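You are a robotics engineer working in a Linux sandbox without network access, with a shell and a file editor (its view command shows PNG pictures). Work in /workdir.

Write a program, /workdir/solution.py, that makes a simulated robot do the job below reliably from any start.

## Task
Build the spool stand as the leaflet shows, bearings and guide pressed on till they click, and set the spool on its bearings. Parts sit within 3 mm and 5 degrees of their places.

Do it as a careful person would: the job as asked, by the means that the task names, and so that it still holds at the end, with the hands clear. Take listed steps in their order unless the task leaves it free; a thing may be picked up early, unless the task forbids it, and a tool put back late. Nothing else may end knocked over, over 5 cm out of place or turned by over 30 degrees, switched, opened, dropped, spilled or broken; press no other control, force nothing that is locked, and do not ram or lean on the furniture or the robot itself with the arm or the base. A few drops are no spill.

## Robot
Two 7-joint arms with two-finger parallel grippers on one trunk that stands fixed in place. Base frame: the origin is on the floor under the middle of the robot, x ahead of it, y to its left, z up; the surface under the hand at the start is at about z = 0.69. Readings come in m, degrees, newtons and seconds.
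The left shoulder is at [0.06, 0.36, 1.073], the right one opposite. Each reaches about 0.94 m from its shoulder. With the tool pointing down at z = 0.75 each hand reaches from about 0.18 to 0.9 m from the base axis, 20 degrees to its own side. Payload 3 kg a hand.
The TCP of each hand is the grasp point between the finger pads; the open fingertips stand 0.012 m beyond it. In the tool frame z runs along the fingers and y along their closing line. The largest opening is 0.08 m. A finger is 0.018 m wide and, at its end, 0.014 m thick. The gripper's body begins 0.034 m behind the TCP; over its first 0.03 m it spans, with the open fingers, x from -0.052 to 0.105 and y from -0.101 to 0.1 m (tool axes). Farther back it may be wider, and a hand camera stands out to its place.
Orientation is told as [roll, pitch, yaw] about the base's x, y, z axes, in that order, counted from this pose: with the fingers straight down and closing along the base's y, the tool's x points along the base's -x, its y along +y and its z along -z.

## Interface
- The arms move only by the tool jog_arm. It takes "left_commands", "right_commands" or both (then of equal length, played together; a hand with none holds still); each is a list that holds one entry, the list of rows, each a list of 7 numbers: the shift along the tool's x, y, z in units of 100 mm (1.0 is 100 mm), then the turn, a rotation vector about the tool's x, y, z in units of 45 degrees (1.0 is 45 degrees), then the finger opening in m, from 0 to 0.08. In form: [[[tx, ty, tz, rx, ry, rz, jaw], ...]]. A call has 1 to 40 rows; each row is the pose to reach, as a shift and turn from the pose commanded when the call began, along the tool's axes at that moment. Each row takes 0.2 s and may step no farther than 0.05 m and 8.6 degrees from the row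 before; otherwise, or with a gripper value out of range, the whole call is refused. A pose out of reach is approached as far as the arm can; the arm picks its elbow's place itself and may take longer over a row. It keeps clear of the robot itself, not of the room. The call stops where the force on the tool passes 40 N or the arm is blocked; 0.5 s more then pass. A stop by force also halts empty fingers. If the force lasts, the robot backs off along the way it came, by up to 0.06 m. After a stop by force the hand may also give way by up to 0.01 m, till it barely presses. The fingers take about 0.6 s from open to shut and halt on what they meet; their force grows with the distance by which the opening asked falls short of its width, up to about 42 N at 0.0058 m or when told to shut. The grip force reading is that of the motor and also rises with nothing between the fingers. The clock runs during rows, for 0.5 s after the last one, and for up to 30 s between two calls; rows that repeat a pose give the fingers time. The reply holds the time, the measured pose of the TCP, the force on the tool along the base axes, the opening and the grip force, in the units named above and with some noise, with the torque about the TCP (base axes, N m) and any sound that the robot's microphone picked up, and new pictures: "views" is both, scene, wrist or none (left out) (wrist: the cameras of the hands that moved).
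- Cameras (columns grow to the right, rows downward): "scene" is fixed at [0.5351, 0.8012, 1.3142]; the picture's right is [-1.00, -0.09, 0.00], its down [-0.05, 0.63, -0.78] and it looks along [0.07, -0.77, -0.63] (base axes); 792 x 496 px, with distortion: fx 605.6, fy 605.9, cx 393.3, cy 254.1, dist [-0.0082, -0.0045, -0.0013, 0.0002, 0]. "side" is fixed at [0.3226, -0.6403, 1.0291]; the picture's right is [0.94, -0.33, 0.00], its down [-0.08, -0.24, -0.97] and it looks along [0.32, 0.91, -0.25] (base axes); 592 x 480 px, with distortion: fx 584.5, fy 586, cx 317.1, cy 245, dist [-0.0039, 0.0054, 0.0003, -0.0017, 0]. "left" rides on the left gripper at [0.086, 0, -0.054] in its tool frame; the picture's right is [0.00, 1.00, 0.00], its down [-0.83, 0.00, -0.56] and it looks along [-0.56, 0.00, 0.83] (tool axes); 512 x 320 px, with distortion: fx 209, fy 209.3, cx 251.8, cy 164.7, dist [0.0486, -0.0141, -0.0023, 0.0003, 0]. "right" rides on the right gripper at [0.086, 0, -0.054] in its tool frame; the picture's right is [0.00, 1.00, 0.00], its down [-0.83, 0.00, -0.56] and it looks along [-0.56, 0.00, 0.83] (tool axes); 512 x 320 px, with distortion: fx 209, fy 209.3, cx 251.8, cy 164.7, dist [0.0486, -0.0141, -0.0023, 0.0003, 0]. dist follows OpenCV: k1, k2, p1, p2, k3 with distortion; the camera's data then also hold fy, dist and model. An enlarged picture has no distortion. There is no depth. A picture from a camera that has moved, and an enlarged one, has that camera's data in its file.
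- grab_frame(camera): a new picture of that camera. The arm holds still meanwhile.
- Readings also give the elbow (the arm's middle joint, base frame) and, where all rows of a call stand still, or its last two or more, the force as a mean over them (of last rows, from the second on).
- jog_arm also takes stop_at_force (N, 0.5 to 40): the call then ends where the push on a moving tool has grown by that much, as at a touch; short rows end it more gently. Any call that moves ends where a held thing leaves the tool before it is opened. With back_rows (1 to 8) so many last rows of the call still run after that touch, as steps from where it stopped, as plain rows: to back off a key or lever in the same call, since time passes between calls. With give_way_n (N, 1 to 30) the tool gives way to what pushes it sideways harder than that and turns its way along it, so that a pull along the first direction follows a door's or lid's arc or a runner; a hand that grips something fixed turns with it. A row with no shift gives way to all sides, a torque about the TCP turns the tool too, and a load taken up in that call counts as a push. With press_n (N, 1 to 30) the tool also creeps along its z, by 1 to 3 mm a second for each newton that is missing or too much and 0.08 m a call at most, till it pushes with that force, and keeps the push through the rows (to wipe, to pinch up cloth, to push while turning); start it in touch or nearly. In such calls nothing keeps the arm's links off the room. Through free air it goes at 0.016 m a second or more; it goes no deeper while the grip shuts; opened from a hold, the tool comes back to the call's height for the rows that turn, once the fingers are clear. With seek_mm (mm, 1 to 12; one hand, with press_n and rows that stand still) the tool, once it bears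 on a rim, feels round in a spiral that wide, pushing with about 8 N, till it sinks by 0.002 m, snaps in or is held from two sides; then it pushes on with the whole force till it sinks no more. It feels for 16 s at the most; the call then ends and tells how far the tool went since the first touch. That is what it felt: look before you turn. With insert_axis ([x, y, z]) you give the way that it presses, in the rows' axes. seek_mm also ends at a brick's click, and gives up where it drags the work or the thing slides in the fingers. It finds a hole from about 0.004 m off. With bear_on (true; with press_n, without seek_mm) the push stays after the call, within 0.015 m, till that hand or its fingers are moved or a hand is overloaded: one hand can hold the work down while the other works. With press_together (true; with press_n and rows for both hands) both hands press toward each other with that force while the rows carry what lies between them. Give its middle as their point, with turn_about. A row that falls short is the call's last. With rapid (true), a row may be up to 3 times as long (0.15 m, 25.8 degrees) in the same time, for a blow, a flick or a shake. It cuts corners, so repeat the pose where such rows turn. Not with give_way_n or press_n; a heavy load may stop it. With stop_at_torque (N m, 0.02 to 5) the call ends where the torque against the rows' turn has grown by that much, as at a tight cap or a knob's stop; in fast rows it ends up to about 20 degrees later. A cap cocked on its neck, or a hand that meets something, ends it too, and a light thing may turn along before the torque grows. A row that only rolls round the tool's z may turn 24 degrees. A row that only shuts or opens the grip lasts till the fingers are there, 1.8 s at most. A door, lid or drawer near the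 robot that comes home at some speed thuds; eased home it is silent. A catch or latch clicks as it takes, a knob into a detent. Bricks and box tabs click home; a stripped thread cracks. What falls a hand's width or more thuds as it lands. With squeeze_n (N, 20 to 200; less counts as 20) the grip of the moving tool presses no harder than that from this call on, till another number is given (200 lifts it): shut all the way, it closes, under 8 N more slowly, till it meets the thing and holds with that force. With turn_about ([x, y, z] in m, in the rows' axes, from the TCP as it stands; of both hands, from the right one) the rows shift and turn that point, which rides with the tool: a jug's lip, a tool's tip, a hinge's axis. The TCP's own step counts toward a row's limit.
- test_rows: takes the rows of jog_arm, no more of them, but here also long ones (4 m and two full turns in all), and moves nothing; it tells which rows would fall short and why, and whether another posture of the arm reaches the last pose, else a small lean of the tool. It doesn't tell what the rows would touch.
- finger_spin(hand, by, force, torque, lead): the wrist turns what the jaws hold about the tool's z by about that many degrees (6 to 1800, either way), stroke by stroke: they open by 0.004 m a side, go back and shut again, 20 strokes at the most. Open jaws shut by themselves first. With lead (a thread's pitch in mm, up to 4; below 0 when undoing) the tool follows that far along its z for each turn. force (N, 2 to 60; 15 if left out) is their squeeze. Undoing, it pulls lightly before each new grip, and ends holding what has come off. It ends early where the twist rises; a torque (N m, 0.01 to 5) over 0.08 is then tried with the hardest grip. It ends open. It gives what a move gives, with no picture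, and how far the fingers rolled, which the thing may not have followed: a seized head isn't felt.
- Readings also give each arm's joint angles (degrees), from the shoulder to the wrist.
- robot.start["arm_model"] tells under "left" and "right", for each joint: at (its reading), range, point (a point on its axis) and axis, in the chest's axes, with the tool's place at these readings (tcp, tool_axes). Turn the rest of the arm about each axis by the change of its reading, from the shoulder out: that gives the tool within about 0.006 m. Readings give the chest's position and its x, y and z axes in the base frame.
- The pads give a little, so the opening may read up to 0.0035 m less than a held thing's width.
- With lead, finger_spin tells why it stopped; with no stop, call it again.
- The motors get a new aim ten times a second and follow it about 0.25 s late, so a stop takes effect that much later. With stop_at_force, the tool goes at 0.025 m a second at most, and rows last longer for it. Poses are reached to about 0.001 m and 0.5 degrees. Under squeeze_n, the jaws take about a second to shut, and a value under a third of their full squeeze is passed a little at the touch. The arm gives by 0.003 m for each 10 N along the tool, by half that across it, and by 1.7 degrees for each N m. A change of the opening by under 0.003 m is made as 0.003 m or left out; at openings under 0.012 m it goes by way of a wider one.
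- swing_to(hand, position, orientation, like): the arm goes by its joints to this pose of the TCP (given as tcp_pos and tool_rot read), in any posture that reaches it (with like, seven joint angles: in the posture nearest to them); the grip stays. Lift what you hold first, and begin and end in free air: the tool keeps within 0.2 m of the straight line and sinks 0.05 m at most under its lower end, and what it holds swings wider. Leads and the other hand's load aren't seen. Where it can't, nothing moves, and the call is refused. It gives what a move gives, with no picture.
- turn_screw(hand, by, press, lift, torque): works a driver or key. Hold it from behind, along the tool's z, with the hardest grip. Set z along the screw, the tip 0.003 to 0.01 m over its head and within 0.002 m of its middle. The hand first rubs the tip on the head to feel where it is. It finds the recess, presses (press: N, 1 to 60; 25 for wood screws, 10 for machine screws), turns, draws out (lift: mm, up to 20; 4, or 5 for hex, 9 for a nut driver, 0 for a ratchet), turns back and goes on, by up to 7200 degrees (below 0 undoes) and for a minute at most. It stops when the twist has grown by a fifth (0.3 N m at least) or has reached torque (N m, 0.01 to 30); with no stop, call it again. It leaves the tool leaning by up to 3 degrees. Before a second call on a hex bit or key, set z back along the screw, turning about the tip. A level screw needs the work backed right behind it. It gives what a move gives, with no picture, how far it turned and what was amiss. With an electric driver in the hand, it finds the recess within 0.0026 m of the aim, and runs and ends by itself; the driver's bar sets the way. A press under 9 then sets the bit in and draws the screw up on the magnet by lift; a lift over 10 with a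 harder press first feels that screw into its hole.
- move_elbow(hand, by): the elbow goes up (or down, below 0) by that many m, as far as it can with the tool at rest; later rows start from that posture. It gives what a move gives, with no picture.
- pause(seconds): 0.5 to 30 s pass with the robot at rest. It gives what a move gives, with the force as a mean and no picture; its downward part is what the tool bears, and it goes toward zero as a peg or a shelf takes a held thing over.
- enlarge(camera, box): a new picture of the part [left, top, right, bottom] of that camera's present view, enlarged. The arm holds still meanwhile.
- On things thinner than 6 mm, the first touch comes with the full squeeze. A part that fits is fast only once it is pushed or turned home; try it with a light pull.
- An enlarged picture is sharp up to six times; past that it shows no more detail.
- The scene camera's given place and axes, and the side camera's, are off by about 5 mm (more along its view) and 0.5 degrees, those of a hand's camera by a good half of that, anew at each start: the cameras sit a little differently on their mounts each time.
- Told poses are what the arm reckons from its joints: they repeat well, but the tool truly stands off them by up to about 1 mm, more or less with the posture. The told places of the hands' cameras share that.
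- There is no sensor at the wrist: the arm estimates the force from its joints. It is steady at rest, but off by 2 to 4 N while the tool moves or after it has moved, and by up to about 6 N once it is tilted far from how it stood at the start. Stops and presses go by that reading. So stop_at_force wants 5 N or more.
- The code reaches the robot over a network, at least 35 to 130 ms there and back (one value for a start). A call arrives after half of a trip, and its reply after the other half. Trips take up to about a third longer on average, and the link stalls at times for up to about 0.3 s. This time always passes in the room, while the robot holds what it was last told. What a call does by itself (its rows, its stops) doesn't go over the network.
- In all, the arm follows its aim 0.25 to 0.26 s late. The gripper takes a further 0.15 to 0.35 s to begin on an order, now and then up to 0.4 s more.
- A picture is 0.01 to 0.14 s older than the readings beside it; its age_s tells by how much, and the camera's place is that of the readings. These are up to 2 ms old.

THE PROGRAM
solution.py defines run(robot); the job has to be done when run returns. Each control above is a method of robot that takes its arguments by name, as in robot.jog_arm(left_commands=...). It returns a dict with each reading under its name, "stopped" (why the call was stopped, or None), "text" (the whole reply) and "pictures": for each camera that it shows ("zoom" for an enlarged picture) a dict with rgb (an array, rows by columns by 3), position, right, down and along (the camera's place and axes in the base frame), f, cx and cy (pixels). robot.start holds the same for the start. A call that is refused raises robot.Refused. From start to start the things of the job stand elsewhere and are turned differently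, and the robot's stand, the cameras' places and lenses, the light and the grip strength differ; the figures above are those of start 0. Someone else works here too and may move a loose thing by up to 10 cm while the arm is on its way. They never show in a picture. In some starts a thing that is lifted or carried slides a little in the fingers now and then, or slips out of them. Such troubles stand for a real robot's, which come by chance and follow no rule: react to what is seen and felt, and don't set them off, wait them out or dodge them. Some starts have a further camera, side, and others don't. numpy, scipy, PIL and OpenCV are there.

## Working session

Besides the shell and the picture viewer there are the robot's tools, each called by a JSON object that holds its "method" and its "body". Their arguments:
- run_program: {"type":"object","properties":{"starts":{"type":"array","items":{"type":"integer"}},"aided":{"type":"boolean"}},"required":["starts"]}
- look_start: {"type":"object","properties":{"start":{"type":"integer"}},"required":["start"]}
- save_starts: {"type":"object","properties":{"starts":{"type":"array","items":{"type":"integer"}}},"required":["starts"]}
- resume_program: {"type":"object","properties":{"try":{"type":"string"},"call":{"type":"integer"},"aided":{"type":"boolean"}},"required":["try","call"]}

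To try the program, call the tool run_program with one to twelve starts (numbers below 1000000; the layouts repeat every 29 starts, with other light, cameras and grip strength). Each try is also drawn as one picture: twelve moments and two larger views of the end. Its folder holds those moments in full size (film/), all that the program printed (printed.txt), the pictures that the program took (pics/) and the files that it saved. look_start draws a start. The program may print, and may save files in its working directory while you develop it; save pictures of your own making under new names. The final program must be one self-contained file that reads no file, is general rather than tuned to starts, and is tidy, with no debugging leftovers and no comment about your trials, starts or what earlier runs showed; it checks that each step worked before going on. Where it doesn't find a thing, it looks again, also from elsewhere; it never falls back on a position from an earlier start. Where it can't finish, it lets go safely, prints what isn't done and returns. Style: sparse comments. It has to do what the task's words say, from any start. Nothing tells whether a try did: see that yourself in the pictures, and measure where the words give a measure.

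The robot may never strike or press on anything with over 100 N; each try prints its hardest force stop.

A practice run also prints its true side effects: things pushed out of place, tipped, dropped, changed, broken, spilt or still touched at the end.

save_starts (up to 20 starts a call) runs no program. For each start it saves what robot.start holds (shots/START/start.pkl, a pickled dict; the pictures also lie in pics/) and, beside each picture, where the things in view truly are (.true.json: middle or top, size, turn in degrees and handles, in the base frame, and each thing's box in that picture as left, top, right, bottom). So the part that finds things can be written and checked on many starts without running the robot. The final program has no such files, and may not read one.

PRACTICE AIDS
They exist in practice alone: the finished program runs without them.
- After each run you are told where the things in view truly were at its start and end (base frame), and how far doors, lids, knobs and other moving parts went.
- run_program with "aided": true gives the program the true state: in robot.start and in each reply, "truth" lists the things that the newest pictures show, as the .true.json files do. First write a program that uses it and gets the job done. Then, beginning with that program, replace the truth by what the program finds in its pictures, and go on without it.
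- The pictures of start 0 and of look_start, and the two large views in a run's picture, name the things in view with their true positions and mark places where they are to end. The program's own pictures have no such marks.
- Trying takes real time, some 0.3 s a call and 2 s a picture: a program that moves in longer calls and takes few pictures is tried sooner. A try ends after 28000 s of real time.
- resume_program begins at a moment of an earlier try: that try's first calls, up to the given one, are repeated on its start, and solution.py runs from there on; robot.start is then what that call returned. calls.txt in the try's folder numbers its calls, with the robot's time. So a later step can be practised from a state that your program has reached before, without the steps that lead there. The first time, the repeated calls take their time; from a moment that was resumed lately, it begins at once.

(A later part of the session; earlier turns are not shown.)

```bash
cd /workdir; cat src/a_geom.py src/b_vision.py
```

```text
import contextlib
import copy
import itertools

import cv2
import numpy as np
from scipy.ndimage import gaussian_filter1d
from scipy.spatial import ConvexHull, cKDTree
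from scipy.spatial.transform import Rotation

MM, TABLE = 0.001, 0.69
X, Y, UP = np.eye(3)


class Trouble(Exception):
    """A step did not work; the caller may look again and retry."""


# ---------------------------------------------------------------- poses (4 x 4)

def pose(rot=None, pos=(0, 0, 0)):
    out = np.eye(4)
    if rot is not None:
        out[:3, :3] = rot
    out[:3, 3] = pos
    return out


def shift(x, y, z):
    return pose(None, (x, y, z))


def turn(axis, degrees):
    axis = np.eye(3)["xyz".index(axis)] if isinstance(axis, str) else unit(axis)
    return pose(Rotation.from_rotvec(axis * np.radians(degrees)).as_matrix())


def facing(x, z, pos):
    return pose(np.stack([x, np.cross(z, x), z], 1), pos)


def twist(x):
    return pose(Rotation.from_rotvec(x[3:]).as_matrix(), x[:3])


def untwist(p):
    return np.r_[p[:3, 3], Rotation.from_matrix(p[:3, :3]).as_rotvec()]


def inv(p):
    return pose(p[:3, :3].T, -p[:3, :3].T @ p[:3, 3])


def put(p, points):
    return np.asarray(points) @ p[:3, :3].T + p[:3, 3]


def unit(v):
    v = np.asarray(v, float)
    return v / np.maximum(np.linalg.norm(v, axis=-1, keepdims=True), 1e-12)


def heading(degrees):
    return np.array([np.cos(np.radians(degrees)), np.sin(np.radians(degrees)), 0.0])


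def bearing_of(v):
    return float(np.degrees(np.arctan2(v[1], v[0])))


def wrap(degrees):
    return (degrees + 180) % 360 - 180


def flat(x, y, z, yaw):
    return shift(x, y, z) @ turn("z", yaw)


def raised(p, height):
    return shift(0, 0, height) @ p


def drawn_off(tool, height):
    """The tool this much higher, on a way that keeps its pads in their planes."""
    way = UP - tool[:3, 1] * tool[2, 1]
    return shift(*way * height / max(way[2], 0.3)) @ tool


def tilt_of(p):
    return np.degrees(np.arccos(np.clip(p[..., 2, 2], -1, 1)))


def apart(a, b):
    d = untwist(inv(a) @ b)
    return float(np.linalg.norm(d[:3])), float(np.degrees(np.linalg.norm(d[3:])))


def between(a, b, t):
    rot = a[:3, :3] @ twist(untwist(inv(a) @ b) * t)[:3, :3]
    return pose(rot, a[:3, 3] * (1 - t) + b[:3, 3] * t)


def stepped(poses, step):
    """The way through these poses, after the first, in steps of at most this length and 7 degrees."""
    path = []
    for a, b in zip(poses, poses[1:]):
        far, turned = apart(a, b)
        count = int(max(far / step, turned / 7)) + 1
        path += [between(a, b, (k + 1) / count) for k in range(count)]
    return path


DOWN = pose(np.diag([-1.0, 1.0, -1.0]))
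FLIP, OVER = turn("z", 180), turn("y", 180)
CAMERA = pose(np.array([[0, -0.8273, -0.5617], [1, 0, 0], [0, -0.5617, 0.8273]]), (0.086, 0, -0.054))
CAMERA[:3, :3] = Rotation.from_matrix(CAMERA[:3, :3]).as_matrix()


def hold(point, yaw, lean=0):
    """Tool pose at a point: fingers down, camera toward yaw + 180, the hand leaning toward yaw."""
    return flat(*point, yaw) @ turn("y", lean) @ DOWN


OPEN, STRETCHED = 0.08, 40
# ---------------------------------------------------------------- pictures and edge fitting

def tint(rgb, name):
    """How strongly pixels show a part's colour: about 0 on the table, 1 on the part."""
    r, g, b = (rgb[..., k] + 6.0 for k in range(3))
    if name == "orange":
        glare = np.interp(r, (200, 245), (1, 1.9))
        return np.minimum(glare * np.minimum((r - g) / (r + g) / 0.26, (r - b) / (r + b) / 0.40), 1.1)
    if name == "blue":
        return np.minimum((b - r) / (b + r) / 0.30, (b - g) / (b + g) / 0.14)
    if name == "teal":
        return np.minimum(np.minimum((g - r) / (g + r), (b - r) / (b + r)) / 0.28, 1.3 + (g - b) / (g + b) / 0.15)
    if name == "purple":
        return np.minimum((r - g) / (r + g) / 0.16, (b - g) / (b + g) / 0.24)
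    raise ValueError(name)


class Picture:
    """An undistorted, white-balanced picture from a hand's camera."""

    def __init__(self, raw, hand, mount, white=(1, 1, 1)):
        self.rgb = (raw["rgb"] / np.asarray(white)).astype(np.float32)
        self.f, self.centre = raw["f"], np.array([raw["cx"], raw["cy"]])
        self.size = np.array(self.rgb.shape[1::-1])
        self.hand, self.mount, self.hidden = hand, mount, np.zeros(self.rgb.shape[:2], np.uint8)

    @property
    def camera(self):
        return self.hand @ self.mount

    def project(self, points):
        q = put(inv(self.camera), points)
        return q[..., :2] / np.maximum(q[..., 2:], 1e-3) * self.f + self.centre

    def ray(self, uv):
        d = (np.asarray(uv, float) - self.centre) / self.f
        return unit(np.concatenate([d, np.ones_like(d[..., :1])], -1)) @ self.camera[:3, :3].T

    def on_level(self, uv, z):
        eye, d = self.camera[:3, 3], self.ray(uv)
        return eye + d * (z - eye[2]) / d[..., 2:]

    def sample(self, uv, image=None):
        image, spots = self.rgb if image is None else image, np.reshape(uv, (-1, 2)).astype(np.float32)
        table = np.concatenate([spots, np.zeros((1024 - len(spots) % 1024, 2), np.float32)]).reshape(-1, 1024, 2)
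        values = cv2.remap(image, table, None, cv2.INTER_LINEAR, borderMode=cv2.BORDER_REPLICATE)
        return values.reshape(-1, *image.shape[2:])[:len(spots)].reshape(*np.shape(uv)[:-1], *image.shape[2:])

    def hide(self, points):
        cv2.fillConvexPoly(self.hidden, cv2.convexHull(self.project(points).clip(-9e3, 9e3).astype(np.int32)), 1)

    def hide_fingers(self, jaw):
        for side in (-1, 1):
            for zs, ys in (((-0.008, 0.013), (-0.001, 0.016)), ((-0.035, -0.006), (0.005, 0.03))):
                self.hide(put(self.hand, [(x, side * (jaw / 2 + y), z) for x in (-0.012, 0.012) for y in ys for z in zs]))

    def shows(self, uv, margin=0):
        return ((uv > margin) & (uv < self.size - 1 - margin)).all(-1) & (self.sample(uv, self.hidden) == 0)


class Shape:
    """Sample points on a part's edges, each with the normals of the two faces that meet there.

    An OUTLINE is a silhouette of the part's colour, a CREASE lies between two faces in view. On a face that
    looks at the camera, a STEP is where it gets darker, and a HOLE where it does so within the part's colour."""
    OUTLINE, CREASE, HOLE, STEP = range(4)

    def __init__(self, colour=None, palest=0.5):
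        self.colour, self.palest, self.rows = colour, palest, []

    def line(self, a, b, face, other, kind, step):
        a, b = np.asarray(a, float), np.asarray(b, float)
        n = max(1, int(round(np.linalg.norm(b - a) / step)))
        for t in (np.arange(n) + 0.5) / n:
            self.rows.append(np.r_[a + (b - a) * t, unit(b - a), face, other, kind])

    def loop(self, corners, z, face, kind, step, at=np.eye(4), outward=1, least=1):
        rot = at[:3, :3]
        for a, b in zip(corners, np.roll(corners, -1, 0)):
            d, close = unit(b - a) * outward, min(step, np.linalg.norm(b - a) / least)
            self.line(put(at, [*a, z]), put(at, [*b, z]), rot @ [0, 0, face], rot @ [d[1], -d[0], 0], kind, close)

    def prism(self, corners, z0, z1, step, at=np.eye(4)):
        self.loop(corners, z1, 1, self.OUTLINE, step, at)
        self.loop(corners, z0, -1, self.OUTLINE, step, at)
        sides = [at[:3, :3] @ [d[1], -d[0], 0] for d in unit(np.roll(corners, -1, 0) - corners)]
        for corner, face, other in zip(corners, sides, np.roll(sides, 1, 0)):
            self.line(put(at, [*corner, z0]), put(at, [*corner, z1]), face, other, self.OUTLINE, step / 2)

    def ring(self, radius, z, face, kind, n, at=np.eye(4), outward=1):
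        for a in np.arange(n) * 360 / n:
            out, rot = heading(a), at[:3, :3]
            self.rows.append(np.r_[put(at, out * radius + UP * z), rot @ heading(a + 90), rot @ UP * face,
                                   rot @ out * outward, kind])

    def points(self, at):
        return put(at, np.array(self.rows)[:, :3])

    def seen_from(self, eye):
        rows = np.array(self.rows)
        point, along, face, other, kind = rows[:, :3], rows[:, 3:6], rows[:, 6:9], rows[:, 9:12], rows[:, 12]
        view = unit(eye - point)
        a, b = (view * face).sum(1), (view * other).sum(1)
        show = np.where(kind == self.OUTLINE, a * b < 0, (a > 0.1) & ((b > 0.1) | (kind != self.CREASE)))
        out = np.where((kind == self.OUTLINE)[:, None], face + other, other)
        return point[show], along[show], out[show], kind[show]


def find_edges(picture, shape, at, reach):
    """Image edges within reach (m) of the shape's own: model points, pixels, normals, and how many were due."""
    point, along, out, kind = shape.seen_from(put(inv(at), picture.camera[:3, 3]))
    uv = picture.project(put(at, point))
    keep = picture.shows(uv, 5)
    point, along, out, kind, uv = (a[keep] for a in (point, along, out, kind, uv))
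    if not len(point):
        return point, uv, uv, 0
    tangent = unit(picture.project(put(at, point + along * 1e-4)) - uv)
    normal = tangent[:, ::-1] * [-1, 1]
    normal *= np.where(((picture.project(put(at, point + out * 1e-4)) - uv) * normal).sum(1) < 0, -1, 1)[:, None]
    span = np.maximum(reach * picture.f / np.linalg.norm(put(at, point) - picture.camera[:3, 3], axis=1), 1.5)
    s = np.arange(-np.ceil(span.max()) - 4, np.ceil(span.max()) + 4.1, 0.5)
    line = uv[:, None] + s[None, :, None] * normal[:, None]
    profile = sum(picture.sample(line + k * tangent[:, None]) for k in (-2, -1, 0, 1, 2)) / 5
    slope = gaussian_filter1d(profile, 1.8, axis=1, order=1) * 2
    smooth = gaussian_filter1d(profile, 1.5, axis=1)
    inner, outer = np.roll(smooth, 5, 1), np.roll(smooth, -5, 1)
    strength = np.linalg.norm(slope, axis=-1)
    good = strength > 0.03 * np.linalg.norm(smooth, axis=-1) + 1.0
    good &= (outer.sum(-1) < 0.85 * inner.sum(-1)) | (kind <= Shape.CREASE)[:, None]
    good &= (strength >= np.roll(strength, 1, 1)) & (strength >= np.roll(strength, -1, 1)) & (abs(s) <= span[:, None])
    if shape.colour:
        mine, theirs = tint(inner, shape.colour), tint(outer, shape.colour)
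        outline = (mine > shape.palest) * (theirs < mine - 0.7 * shape.palest) * np.interp(theirs / shape.palest, (1.2, 2.8), (1, 0.05))
        good = good * np.select([kind[:, None] == Shape.OUTLINE, kind[:, None] == Shape.STEP], [outline, 1], (mine > 0.5) & (theirs > 0.1))
    score = good * strength * np.exp(-0.5 * (s / span[:, None]) ** 2)
    i, rows = score.argmax(1).clip(1, len(s) - 2), np.arange(len(point))
    lo, mid, hi = strength[rows, i - 1], strength[rows, i], strength[rows, i + 1]
    offset = s[i] + 0.25 * (lo - hi) / np.minimum(lo - 2 * mid + hi, -1e-6)
    ok = score[rows, i] > 0
    return point[ok], (uv + offset[:, None] * normal)[ok], normal[ok], len(point)


def contrast(picture, shape, at, offsets, gap=0.7 * MM):
    """For each offset of the shape (in its own axes): how well its bright-to-dark steps meet the picture's."""
    rows = np.array(shape.rows)
    rows = rows[rows[:, 12] == Shape.STEP]
    light = np.log(picture.rgb.mean(-1) + 6)
    inner, outer = (picture.sample(picture.project(put(at, offsets[:, None] + rows[:, :3] + way * rows[:, 9:12])), light)
                    for way in (-gap, gap))
    return (inner - outer).clip(-0.7, 0.7).mean(1) / 0.7


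def grid(*spans, step):
    return np.array(list(itertools.product(*(np.arange(-round(s / step), round(s / step) + 1) * step for s in spans))))


def misfit(picture, at, edges):
    point, pixel, normal, _ = edges
    return ((picture.project(put(at, point)) - pixel) * normal).sum(1)


def refine(residuals, x, soft):
    """Robust Gauss-Newton steps on x, which is scaled so that its prior is 0 give or take 1."""
    for _ in range(4):
        r = residuals(x)
        jac = np.stack([(residuals(x + step) - r) / 0.01 for step in np.eye(len(x)) * 0.01], 1)
        weight = min(1, 60 / len(r)) / (soft ** 2 + r ** 2)
        x = x - np.linalg.solve(jac.T * weight @ jac + np.eye(len(x)), jac.T * weight @ r + x)
    return x


def fit(picture, shape, guess, slack, reach):
    """The part's pose from its edges, and the share of them that agree.

    slack: how far each of the guess's own six freedoms may be off (m, degrees; 0 holds it)."""
    slack, x = np.r_[slack[:3], np.radians(slack[3:])], np.zeros(6)
    scale = picture.f / np.linalg.norm(shape.points(guess).mean(0) - picture.camera[:3, 3])
    for step in (reach, reach, reach / 2, reach / 4, 0.5 * MM, 0.4 * MM):
        edges = find_edges(picture, shape, guess @ twist(x * slack), step)
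        if len(edges[0]) < 8:
            return guess, 0.0
        x = refine(lambda y: misfit(picture, guess @ twist(y * slack), edges), x, max(0.5, 0.25 * step * scale))
    at = guess @ twist(x * slack)
    return at, float((abs(misfit(picture, at, edges)) < max(1, 0.2 * MM * scale)).sum() / edges[3])


def fit_near(picture, shape, guess, slack, reach, others):
    """Like fit; where few edges agree, it tries the other guesses too."""
    at, share = fit(picture, shape, guess, slack, reach)
    if share < 0.72:
        far, more = max((fit(picture, shape, other, slack, reach) for other in others), key=lambda f: f[1])
        if more > max(share + 0.12, 0.55):
            return far, more
    return at, share


def fit_level(picture, shape, guess, reach):
    """Like fit, for a part that rests level. The base's crease and outline are easily taken for each other."""
    slack = (reach / 2, reach / 2, MM * (shape is not GUIDE), 0.4, 0.4, 4)
    at, share = fit(picture, shape, guess, slack, reach)
    level = flat(*at[:2, 3], guess[2, 3], bearing_of(at[:3, 0]))
    others = [level @ shift(*by) for by in grid(0.0035, 0.0035, 0, step=0.0035) if shape is BASE and share < 0.95]
    return max([(at, share)] + [fit(picture, shape, other, slack, 0.002) for other in others], key=lambda f: f[1])


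def box(x0, x1, y0, y1):
    return np.array([(x0, y0), (x1, y0), (x1, y1), (x0, y1)])


# ---------------------------------------------------------------- the parts
# Base: origin in the middle of its top, x toward the guide's socket.
# Frame: origin in the middle of its foot, half-way through the plate; y to the lobes, z along the pins.
# Bearing: origin in the middle of its upper face. Guide: origin at its foot, x through the eye.
# Spool: origin in its middle, y along its axis.

BASE_HEIGHT, BASE_OUTLINE = 0.016, box(-0.084, 0.084, -0.043, 0.043)
SLOT_X, SLOT_Y, SLOT_DEPTH, SOCKET_X = -0.012, 0.0285, 0.010, 0.070
PLATE, PIN_X, PIN_Y, PIN_TOP, BEARING_TOP = 0.008, 0.042, 0.028, 0.0135, 0.0125
EYE, SOCKET_DEPTH, SPOOL_HEIGHT = 0.067, 0.010, 0.087
LOBE = [(0.042 + 0.018 * np.cos(a), 0.032 + 0.018 * np.sin(a)) for a in np.radians(np.arange(0, 151, 15))]
FRAME_OUTLINE = np.array([(-0.06, 0), (0.06, 0), *LOBE, (0.014, 0.02), (-0.014, 0.02), *[(-x, y) for x, y in LOBE[::-1]]])
BASE_HOLES = [box(SLOT_X - 0.0603, SLOT_X + 0.0603, y - 0.0042, y + 0.0042) for y in (SLOT_Y, -SLOT_Y)]
BASE_HOLES.append(box(SOCKET_X - 0.0052, SOCKET_X + 0.0052, -0.0052, 0.0052))


def base_shape():
    shape = Shape("blue", 0.18)
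    shape.prism(BASE_OUTLINE, -0.014, 0, 0.004)
    shape.loop(BASE_OUTLINE, 0, 1, Shape.CREASE, 0.004)
    for hole in BASE_HOLES:
        shape.loop(hole, 0, 1, Shape.HOLE, 0.004, outward=-1, least=6)
    return shape


def frame_shape():
    shape = Shape("orange")
    shape.prism(FRAME_OUTLINE, -PLATE / 2, PLATE / 2, 0.003)
    return shape


def bearing_shape():
    shape = Shape()
    shape.ring(0.00586, -0.0003, 1, Shape.STEP, 24)
    shape.ring(0.00931, -0.0003, 1, Shape.STEP, 36, outward=-1)
    return shape


def circle(radius, n):
    return np.array([heading(a)[:2] * radius for a in np.arange(n) * 360 / n])


def guide_shape():
    shape = Shape("teal")
    shape.prism(box(-0.005, 0.005, -0.005, 0.005), 0, 0.055, 0.003)
    shape.prism(circle(0.011, 24), -0.005, 0.005, 0.003, facing(Y, X, (0, 0, EYE)))
    return shape


def spool_shape():
    shape = Shape("purple")
    for a in range(0, 360, 5):
        out, before, after, along = put(turn("x", 90), [heading(a + b) for b in (0, -2.5, 2.5, 90)])
        shape.line(out * 0.064 - Y * 0.018, out * 0.064 + Y * 0.018, before, after, Shape.OUTLINE, 0.003)
        for side in (-1, 1):
            shape.rows.append(np.r_[out * 0.07 + Y * side * 0.02, along, out, -Y * side, Shape.STEP])
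    return shape


BASE, FRAME, BEARING, GUIDE, SPOOL = base_shape(), frame_shape(), bearing_shape(), guide_shape(), spool_shape()
SHAPES = {"base": BASE, "frame": FRAME, "bearing": BEARING, "guide": GUIDE, "spool": SPOOL}
```

```bash
cd /workdir; cat src/c_arm.py src/d_room.py
```

```text
# ---------------------------------------------------------------- one arm

def finger_shape(jaw):
    shape, face = Shape(), (1, 0, -1)
    for side in (-1, 1):
        def y(beyond):
            return side * (jaw / 2 + beyond)
        shape.line((0.00918, y(0.0035), 0.00938), (0.00918, y(0.0085), 0.00938), face, (0, 0, -1), Shape.STEP, MM)
        shape.line((0.00918, y(0.00934), 0.008), (0.00918, y(0.00934), -0.005), face, (0, -side, 0), Shape.STEP, 1.3 * MM)
        shape.line((-0.00918, y(0.0035), -0.00533), (-0.00918, y(0.0075), -0.00533), face, (1, 0, 0), Shape.STEP, MM)
    return shape


class Arm:
    def __init__(self, robot, name, readings):
        self.robot, self.name, self.readings = robot, name, readings
        model = robot.start["arm_model"][name]
        self.zero, self.range = np.array(model["at"]), np.array(model["range"])
        self.axes, self.points = unit(model["axis"]), np.array(model["point"])
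        self.home = pose(Rotation.from_matrix(np.transpose(model["tool_axes"])).as_matrix(), model["tcp"])
        self.chest = pose(np.transpose(robot.start["chest axes"]), robot.start["chest position"])
        self.shoulder = put(self.chest, self.points[0])
        self.aim, self.jaw = self.pose, min(self.width, OPEN)
        self.mount, self.white, self.load, self.sounds = CAMERA, np.ones(3), None, ""

    def read(self, key):
        return np.array(self.readings[f"{self.name}_{key}"], float)

    @property
    def pose(self):
        rot = Rotation.from_euler("xyz", self.read("tool_rot"), degrees=True).as_matrix()
        return pose(rot, self.read("tcp_pos")) @ DOWN

    @property
    def width(self):
        return float(self.read("gripper_width"))

    def forward(self, q):
        """Tool poses, joint axes and joint points for rows of joint angles."""
        chain, axes, points = np.tile(self.chest, (len(q), 1, 1)), [], []
        for angle, axis, point in zip(np.radians(q - self.zero).T, self.axes, self.points):
            axes.append(chain[:, :3, :3] @ axis)
            points.append(chain[:, :3, :3] @ point + chain[:, :3, 3])
            step = np.tile(np.eye(4), (len(q), 1, 1))
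            step[:, :3, :3] = Rotation.from_rotvec(np.outer(angle, axis)).as_matrix()
            step[:, :3, 3] = point - step[:, :3, :3] @ point
            chain = chain @ step
        return chain @ self.home, np.stack(axes, 1), np.stack(points, 1)

    def solve(self, poses, any_roll=False):
        """Elbow-up joint angles for tool poses, their joint points, and the room left to any limit (degrees)."""
        poses = np.array(poses).reshape(-1, 4, 4)
        q = np.tile([0.0, 20, 0, 100, 0, 60, 0], (len(poses), 1))
        way = poses[:, :3, 3] - 0.2 * poses[:, :3, 2] - self.shoulder
        q[:, 0] = np.degrees(np.arctan2(way[:, 1], way[:, 0])) * np.sign(self.axes[0, 2])
        for used in [[0, 1, 3, 4, 5]] * 19 + [[0, 1, 2, 3, 4, 5]] * 4:
            tool, axes, points = self.forward(q)
            tip, z = tool[:, None, :3, 3], tool[:, None, :3, 2]
            error = np.concatenate([poses[:, :3, 3] - tip[:, 0], 0.3 * (poses[:, :3, 2] - z[:, 0])], 1)
            jac = np.concatenate([np.cross(axes, tip - points), 0.3 * np.cross(axes, z)], 2)[:, used]
            normal = jac @ jac.transpose(0, 2, 1) + 4e-4 * np.eye(len(used))
            step = np.degrees(np.linalg.solve(normal, jac @ error[..., None])[..., 0])
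            q[:, used] += step / np.maximum(abs(step).max(1, keepdims=True) / 20, 1)
            q[:, 3] = q[:, 3].clip(STRETCHED - 8, None)
        x, wanted, middle = tool[:, :3, 0], poses[:, :3, 0], self.range[6].mean()
        roll = np.degrees(np.arctan2((np.cross(x, wanted) * axes[:, 6]).sum(1), (x * wanted).sum(1)))
        q[:, 6] = middle + wrap(roll - middle)
        room = np.minimum(q - self.range[:, 0], self.range[:, 1] - q)[:, :6 if any_roll else 7]
        room = np.minimum(room.min(1), q[:, 3] - STRETCHED)
        return q, points, np.where(np.linalg.norm(error, axis=1) < 0.002, room, -90)

    def play(self, path, **options):
        """Plays poses as rows and tells whether the touch that was asked for ended them."""
        while path:
            back = inv(self.aim)
            steps = list(itertools.takewhile(lambda s: np.linalg.norm(s[3:]) < 2.8, (untwist(back @ p) for p in path[:40])))
            rows = [[*map(float, s[:3] * 10), *map(float, np.degrees(s[3:]) / 45), float(self.jaw)] for s in steps]
            reply = self.robot.jog_arm(**{self.name + "_commands": [rows]}, **options)
            self.readings.update(reply)
            self.sounds += str(reply.get("heard") or "")
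            played, path = [self.aim, *path[:len(rows)]], path[len(rows):]
            self.aim = played[-1]
            if reply["stopped"]:
                self.aim = min(stepped(played, 0.0003), key=lambda p: np.dot(apart(p, self.pose), (1, 0.0003)))
            if self.load and self.width < self.held - 0.003:
                kind, self.load = self.load.kind, None
                raise Trouble(f"the {kind} slipped out of the {self.name} hand")
            if reply["stopped"]:
                if "stop_at_force" not in options:
                    raise Trouble(f"the {self.name} arm was stopped: {reply['stopped']}")
                return True
        return False

    def feel(self, *targets, step, **options):
        """A move that may meet something and stay off its target."""
        return self.play(stepped([self.aim, *targets], step) + [targets[-1]], **options)

    def move(self, *targets, step=0.035):
        """A move through free air, corrected till the hand is there."""
        for _ in range(3):
            self.play(stepped([self.aim, *targets], step) + [targets[-1]] * 2)
            far, turned = apart(self.aim, self.pose)
            if far < 0.0012 and turned < 1:
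                return
            if far > 0.005 or turned > 3:
                self.lift_elbow()
            self.aim, targets = self.pose, targets[-1:]
        if far > 0.005 or turned > 3:
            raise Trouble(f"the {self.name} arm fell short")

    def track(self, target):
        """Close poses on the straight way to the target, turned as by evenly turning joints."""
        q0, q1 = self.read("joint angles"), self.solve(target)[0][0]
        share = np.linspace(0, 1, int(max(abs(q1 - q0).max() / 5, apart(self.aim, target)[0] / 0.018)) + 2)
        poses = self.forward(q0 + np.outer(share, q1 - q0))[0]
        poses[0], poses[-1] = self.aim, target
        poses[:, :3, 3] = np.linspace(self.aim[:3, 3], target[:3, 3], len(poses))
        return poses

    def lift_elbow(self):
        self.readings.update(self.robot.move_elbow(hand=self.name, by=0.2))
        self.aim = self.pose

    def grip(self, jaw):
        self.jaw, self.load = jaw, None
        self.play([self.aim] * 3)
        return self.width

    def take(self, kind, at, low, high):
        """Shuts the fingers on a thing at this pose; their opening has to come to rest between low and high."""
        self.held = self.grip(0)
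        if not low < self.held < high:
            raise Trouble(f"the {self.name} hand did not get hold of the {kind}")
        self.load = Thing(kind, inv(self.pose) @ at)

    def photo(self, points=None, margin=0.008):
        """An enlarged picture that shows these points, or the whole view."""
        view = Picture(self.robot.start["pictures"][self.name], self.pose, self.mount)
        low, high = np.zeros(2), view.size
        if points is not None:
            points = np.reshape(points, (-1, 3))
            uv = view.project(points)
            pad = margin * view.f / np.linalg.norm(points - view.camera[:3, 3], axis=1).min()
            low, high = (uv.min(0) - pad).clip(0, view.size), (uv.max(0) + pad).clip(0, view.size)
            half = view.size * np.clip(((high - low) / view.size).max(), 1 / 6, 1) / 2
            middle = ((low + high) / 2).clip(half, view.size - half)
            low, high = middle - half, middle + half
        reply = self.robot.enlarge(camera=self.name, box=[int(round(v)) for v in (*low, *high)])
        raw = reply["pictures"]["zoom"]
        rot = Rotation.from_matrix(np.stack([raw["right"], raw["down"], raw["along"]], 1)).as_matrix()
        hand = pose(rot @ CAMERA[:3, :3].T, self.pose[:3, 3])
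        picture = Picture(raw, hand, self.mount, self.white)
        picture.hide_fingers(self.width)
        return picture

    def calibrate(self):
        """Finds how the camera sits on the hand from pictures of the fingers."""
        shots = []
        for jaw in (0.03, OPEN):
            shape = finger_shape(self.grip(jaw))
            picture = self.photo(shape.points(self.pose), 0.012)
            picture.hidden[:] = 0
            shots.append((picture, shape))

        def remount(x):
            for picture, _ in shots:
                picture.mount = shift(*x[:3] * 3 * MM) @ CAMERA @ twist(np.r_[0, 0, 0, np.radians(x[3:] * 0.3)])

        def residuals(x):
            remount(x)
            return np.concatenate([misfit(p, p.hand, e) for (p, _), e in zip(shots, found)])

        offsets = grid(0.012, 0.012, 0.012, step=MM)
        score = sum(contrast(p, shape, p.hand, offsets, MM) for p, shape in shots)
        x = np.r_[-offsets[score.argmax()] / (3 * MM), 0, 0, 0]
        for reach in (0.002, 0.0015, 0.001, 0.0005):
            remount(x)
            found = [find_edges(p, shape, p.hand, reach) for p, shape in shots]
            x = refine(residuals, x, 1.0)
        if (abs(residuals(x)) < 1).sum() < 0.5 * sum(e[3] for e in found):
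            raise Trouble(f"the {self.name} camera does not show the fingers clearly")
        self.mount = shots[0][0].mount


# ---------------------------------------------------------------- what the hands have to keep off

def block(x0, x1, y0, y1, z0, z1, step=0.007):
    spans = ((x0, x1), (y0, y1), (z0, z1))
    points = np.array(list(itertools.product(*(np.linspace(a, b, int((b - a) / step) + 2) for a, b in spans))))
    return points[np.isclose(points[:, :, None], spans).any((1, 2))]


def drum(radius, z0, z1, step=0.007):
    points = block(-radius, radius, -radius, radius, z0, z1, step)
    points[:, :2] *= np.minimum(1, radius / (np.linalg.norm(points[:, :2], axis=1, keepdims=True) + 1e-9))
    return points


def frame_cloud(filled):
    """A frame's points, with a bearing on those of its pins that are filled."""
    plate = [FRAME.points(np.eye(4))[::2], block(-0.05, 0.05, 0.006, 0.014, -0.004, 0.004, 0.01)]
    return np.concatenate(plate + [drum(0.011 if full else 0.004, 0.005, 0.015) + pin for pin, full in zip(PINS, filled)])


SAG = 0.008  # allowance for a load that slides down in the fingers
PEGS, PINS = (-0.106, -0.053, 0, 0.053, 0.106), [np.array([x, PIN_Y, 0]) for x in (-PIN_X, PIN_X)]
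CLOUDS = {
    "base": block(-0.084, 0.084, -0.043, 0.043, -BASE_HEIGHT, 0, 0.009),
    "frame": frame_cloud((True, True)),
    "bearing": drum(0.011, -0.007, 0),
    "board": np.concatenate([block(-0.128, 0.128, -0.02, 0.02, -0.004, 0, 0.009), [(x, 0, 0.014) for x in PEGS]]),
    "guide": np.concatenate([block(-0.005, 0.005, -0.005, 0.005, 0, 0.056), block(-0.005, 0.005, -0.011, 0.011, 0.056, 0.078)]),
    "spool": put(turn("x", 90), drum(0.07, -0.023, 0.023, 0.01)),
    "cradle": block(-0.05, 0.05, -0.03, 0.03, 0, 0.018, 0.009),
    "leaflet": block(0, 0, -0.23, 0.23, 0, 0.3, 0.012),
}


class Thing:
    """A thing at a pose, with the parts that are built onto it (at poses in its own axes).

    Unless it is askew, it is known to rest level at its first height."""

    def __init__(self, kind, at, askew=False):
        self.kind, self.at, self.askew, self.parts = kind, at, askew, []
        self.height, self.points = at[2, 3], CLOUDS[kind]

    @property
    def place(self):
        return self.at[:3, 3]

    @property
    def level(self):
        return self.at if self.askew else flat(*self.place[:2], self.height, bearing_of(self.at[:3, 0]))

    @property
    def cloud(self):
        return put(self.at, np.concatenate([self.points] + [part.cloud for part in self.parts]))


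def hand_boxes(jaw, solid):
    """Boxes (low corner, high corner) round the gripper's body, its camera and, last, the fingers; solid fills their gap."""
    boxes = [((-0.022, -0.104, -0.05), (0.022, 0.104, -0.034)), ((-0.032, -0.104, -0.105), (0.032, 0.104, -0.05)),
             ((-0.052, -0.018, -0.08), (0, 0.018, -0.036)), ((0, -0.024, -0.092), (0.107, 0.024, -0.036)),
             ((-0.034, -0.1, -0.14), (0.034, 0, -0.105))]
    for inner, outer, z0, z1 in ((0, 0.015, -0.008, 0.012), (0.002, 0.022, -0.021, -0.008), (0.006, 0.029, -0.034, -0.021)):
        inner, outer = 0 if solid else jaw / 2 + inner, jaw / 2 + outer
        boxes += [((-0.01, inner, z0), (0.01, outer, z1)), ((-0.01, -outer, z0), (0.01, -inner, z1))]
    return np.array(boxes)


def inset(outline, points):
    """How far points lie inside a convex outline."""
    return -(np.asarray(points)[..., :2] @ outline.equations[:, :2].T + outline.equations[:, 2]).max(-1)


class Room:
    def __init__(self):
        self.things, self.top = [], None

    def all(self, *kinds):
        return [thing for thing in self.things if thing.kind in kinds]

    def one(self, kind):
        if not self.all(kind):
            raise Trouble(f"no {kind} is in sight")
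        return self.all(kind)[0]

    def tree(self, skip=()):
        """The points of all things but these, and but what they rest on."""
        points = np.concatenate([t.cloud for t in self.things if t not in skip] + [[(9.0, 9.0, 9.0)]])
        return cKDTree(points[points[:, 2] > min((t.cloud[:, 2].min() + 0.003 * (1 + t.askew) for t in skip), default=0)])

    def distance(self, points, things):
        """Level distance from points to the nearest of these things."""
        cloud = np.concatenate([thing.cloud for thing in things] + [[(9.0, 9.0, 9.0)]])
        return cKDTree(cloud[:, :2]).query(np.asarray(points)[..., :2])[0]

    def clearance(self, arm, poses, jaw, skip=(), passing=False, limit=0.02):
        """For each tool pose, the gap (up to limit) between the things and the arm with its load; -1 out of reach."""
        poses, tree, boxes = np.array(poses).reshape(-1, 4, 4), self.tree(skip), hand_boxes(jaw, passing)
        _, joints, room = arm.solve(poses, any_roll=passing)
        middle, half = boxes.mean(1), (boxes[:, 1] - boxes[:, 0]) / 2
        load, gaps = arm.load.cloud if arm.load else None, np.full(len(poses), -1.0)
        for k in np.flatnonzero(room > 0):
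            at, (elbow, wrist) = poses[k], joints[k, 3:5]
            balls = np.array([put(at, (0, 0, -0.125)), put(at, (0, 0, -0.2)), wrist, 0.8 * wrist + 0.2 * elbow])
            gap = (tree.query(balls, distance_upper_bound=0.11)[0] - (0.05, 0.065, 0.085, 0.07)).min()
            near = put(inv(at), tree.data[tree.query_ball_point(put(at, (0, 0, -0.045)), 0.145 + limit)])
            near = near[near[:, 2] < 0.012 + limit]
            if len(near):
                gap = min(gap, np.linalg.norm((abs(near[:, None] - middle) - half).clip(0), axis=2).min())
            if arm.load:
                gap = min(gap, tree.query(put(at, load) - UP * SAG * passing, distance_upper_bound=limit)[0].min())
            height = put(at, middle)[:, 2] - half @ abs(at[2, :3]) - TABLE
            gaps[k] = min(gap, height[:-6].min(), limit) if height[-6:].min() > -0.002 else 0
        return gaps
```

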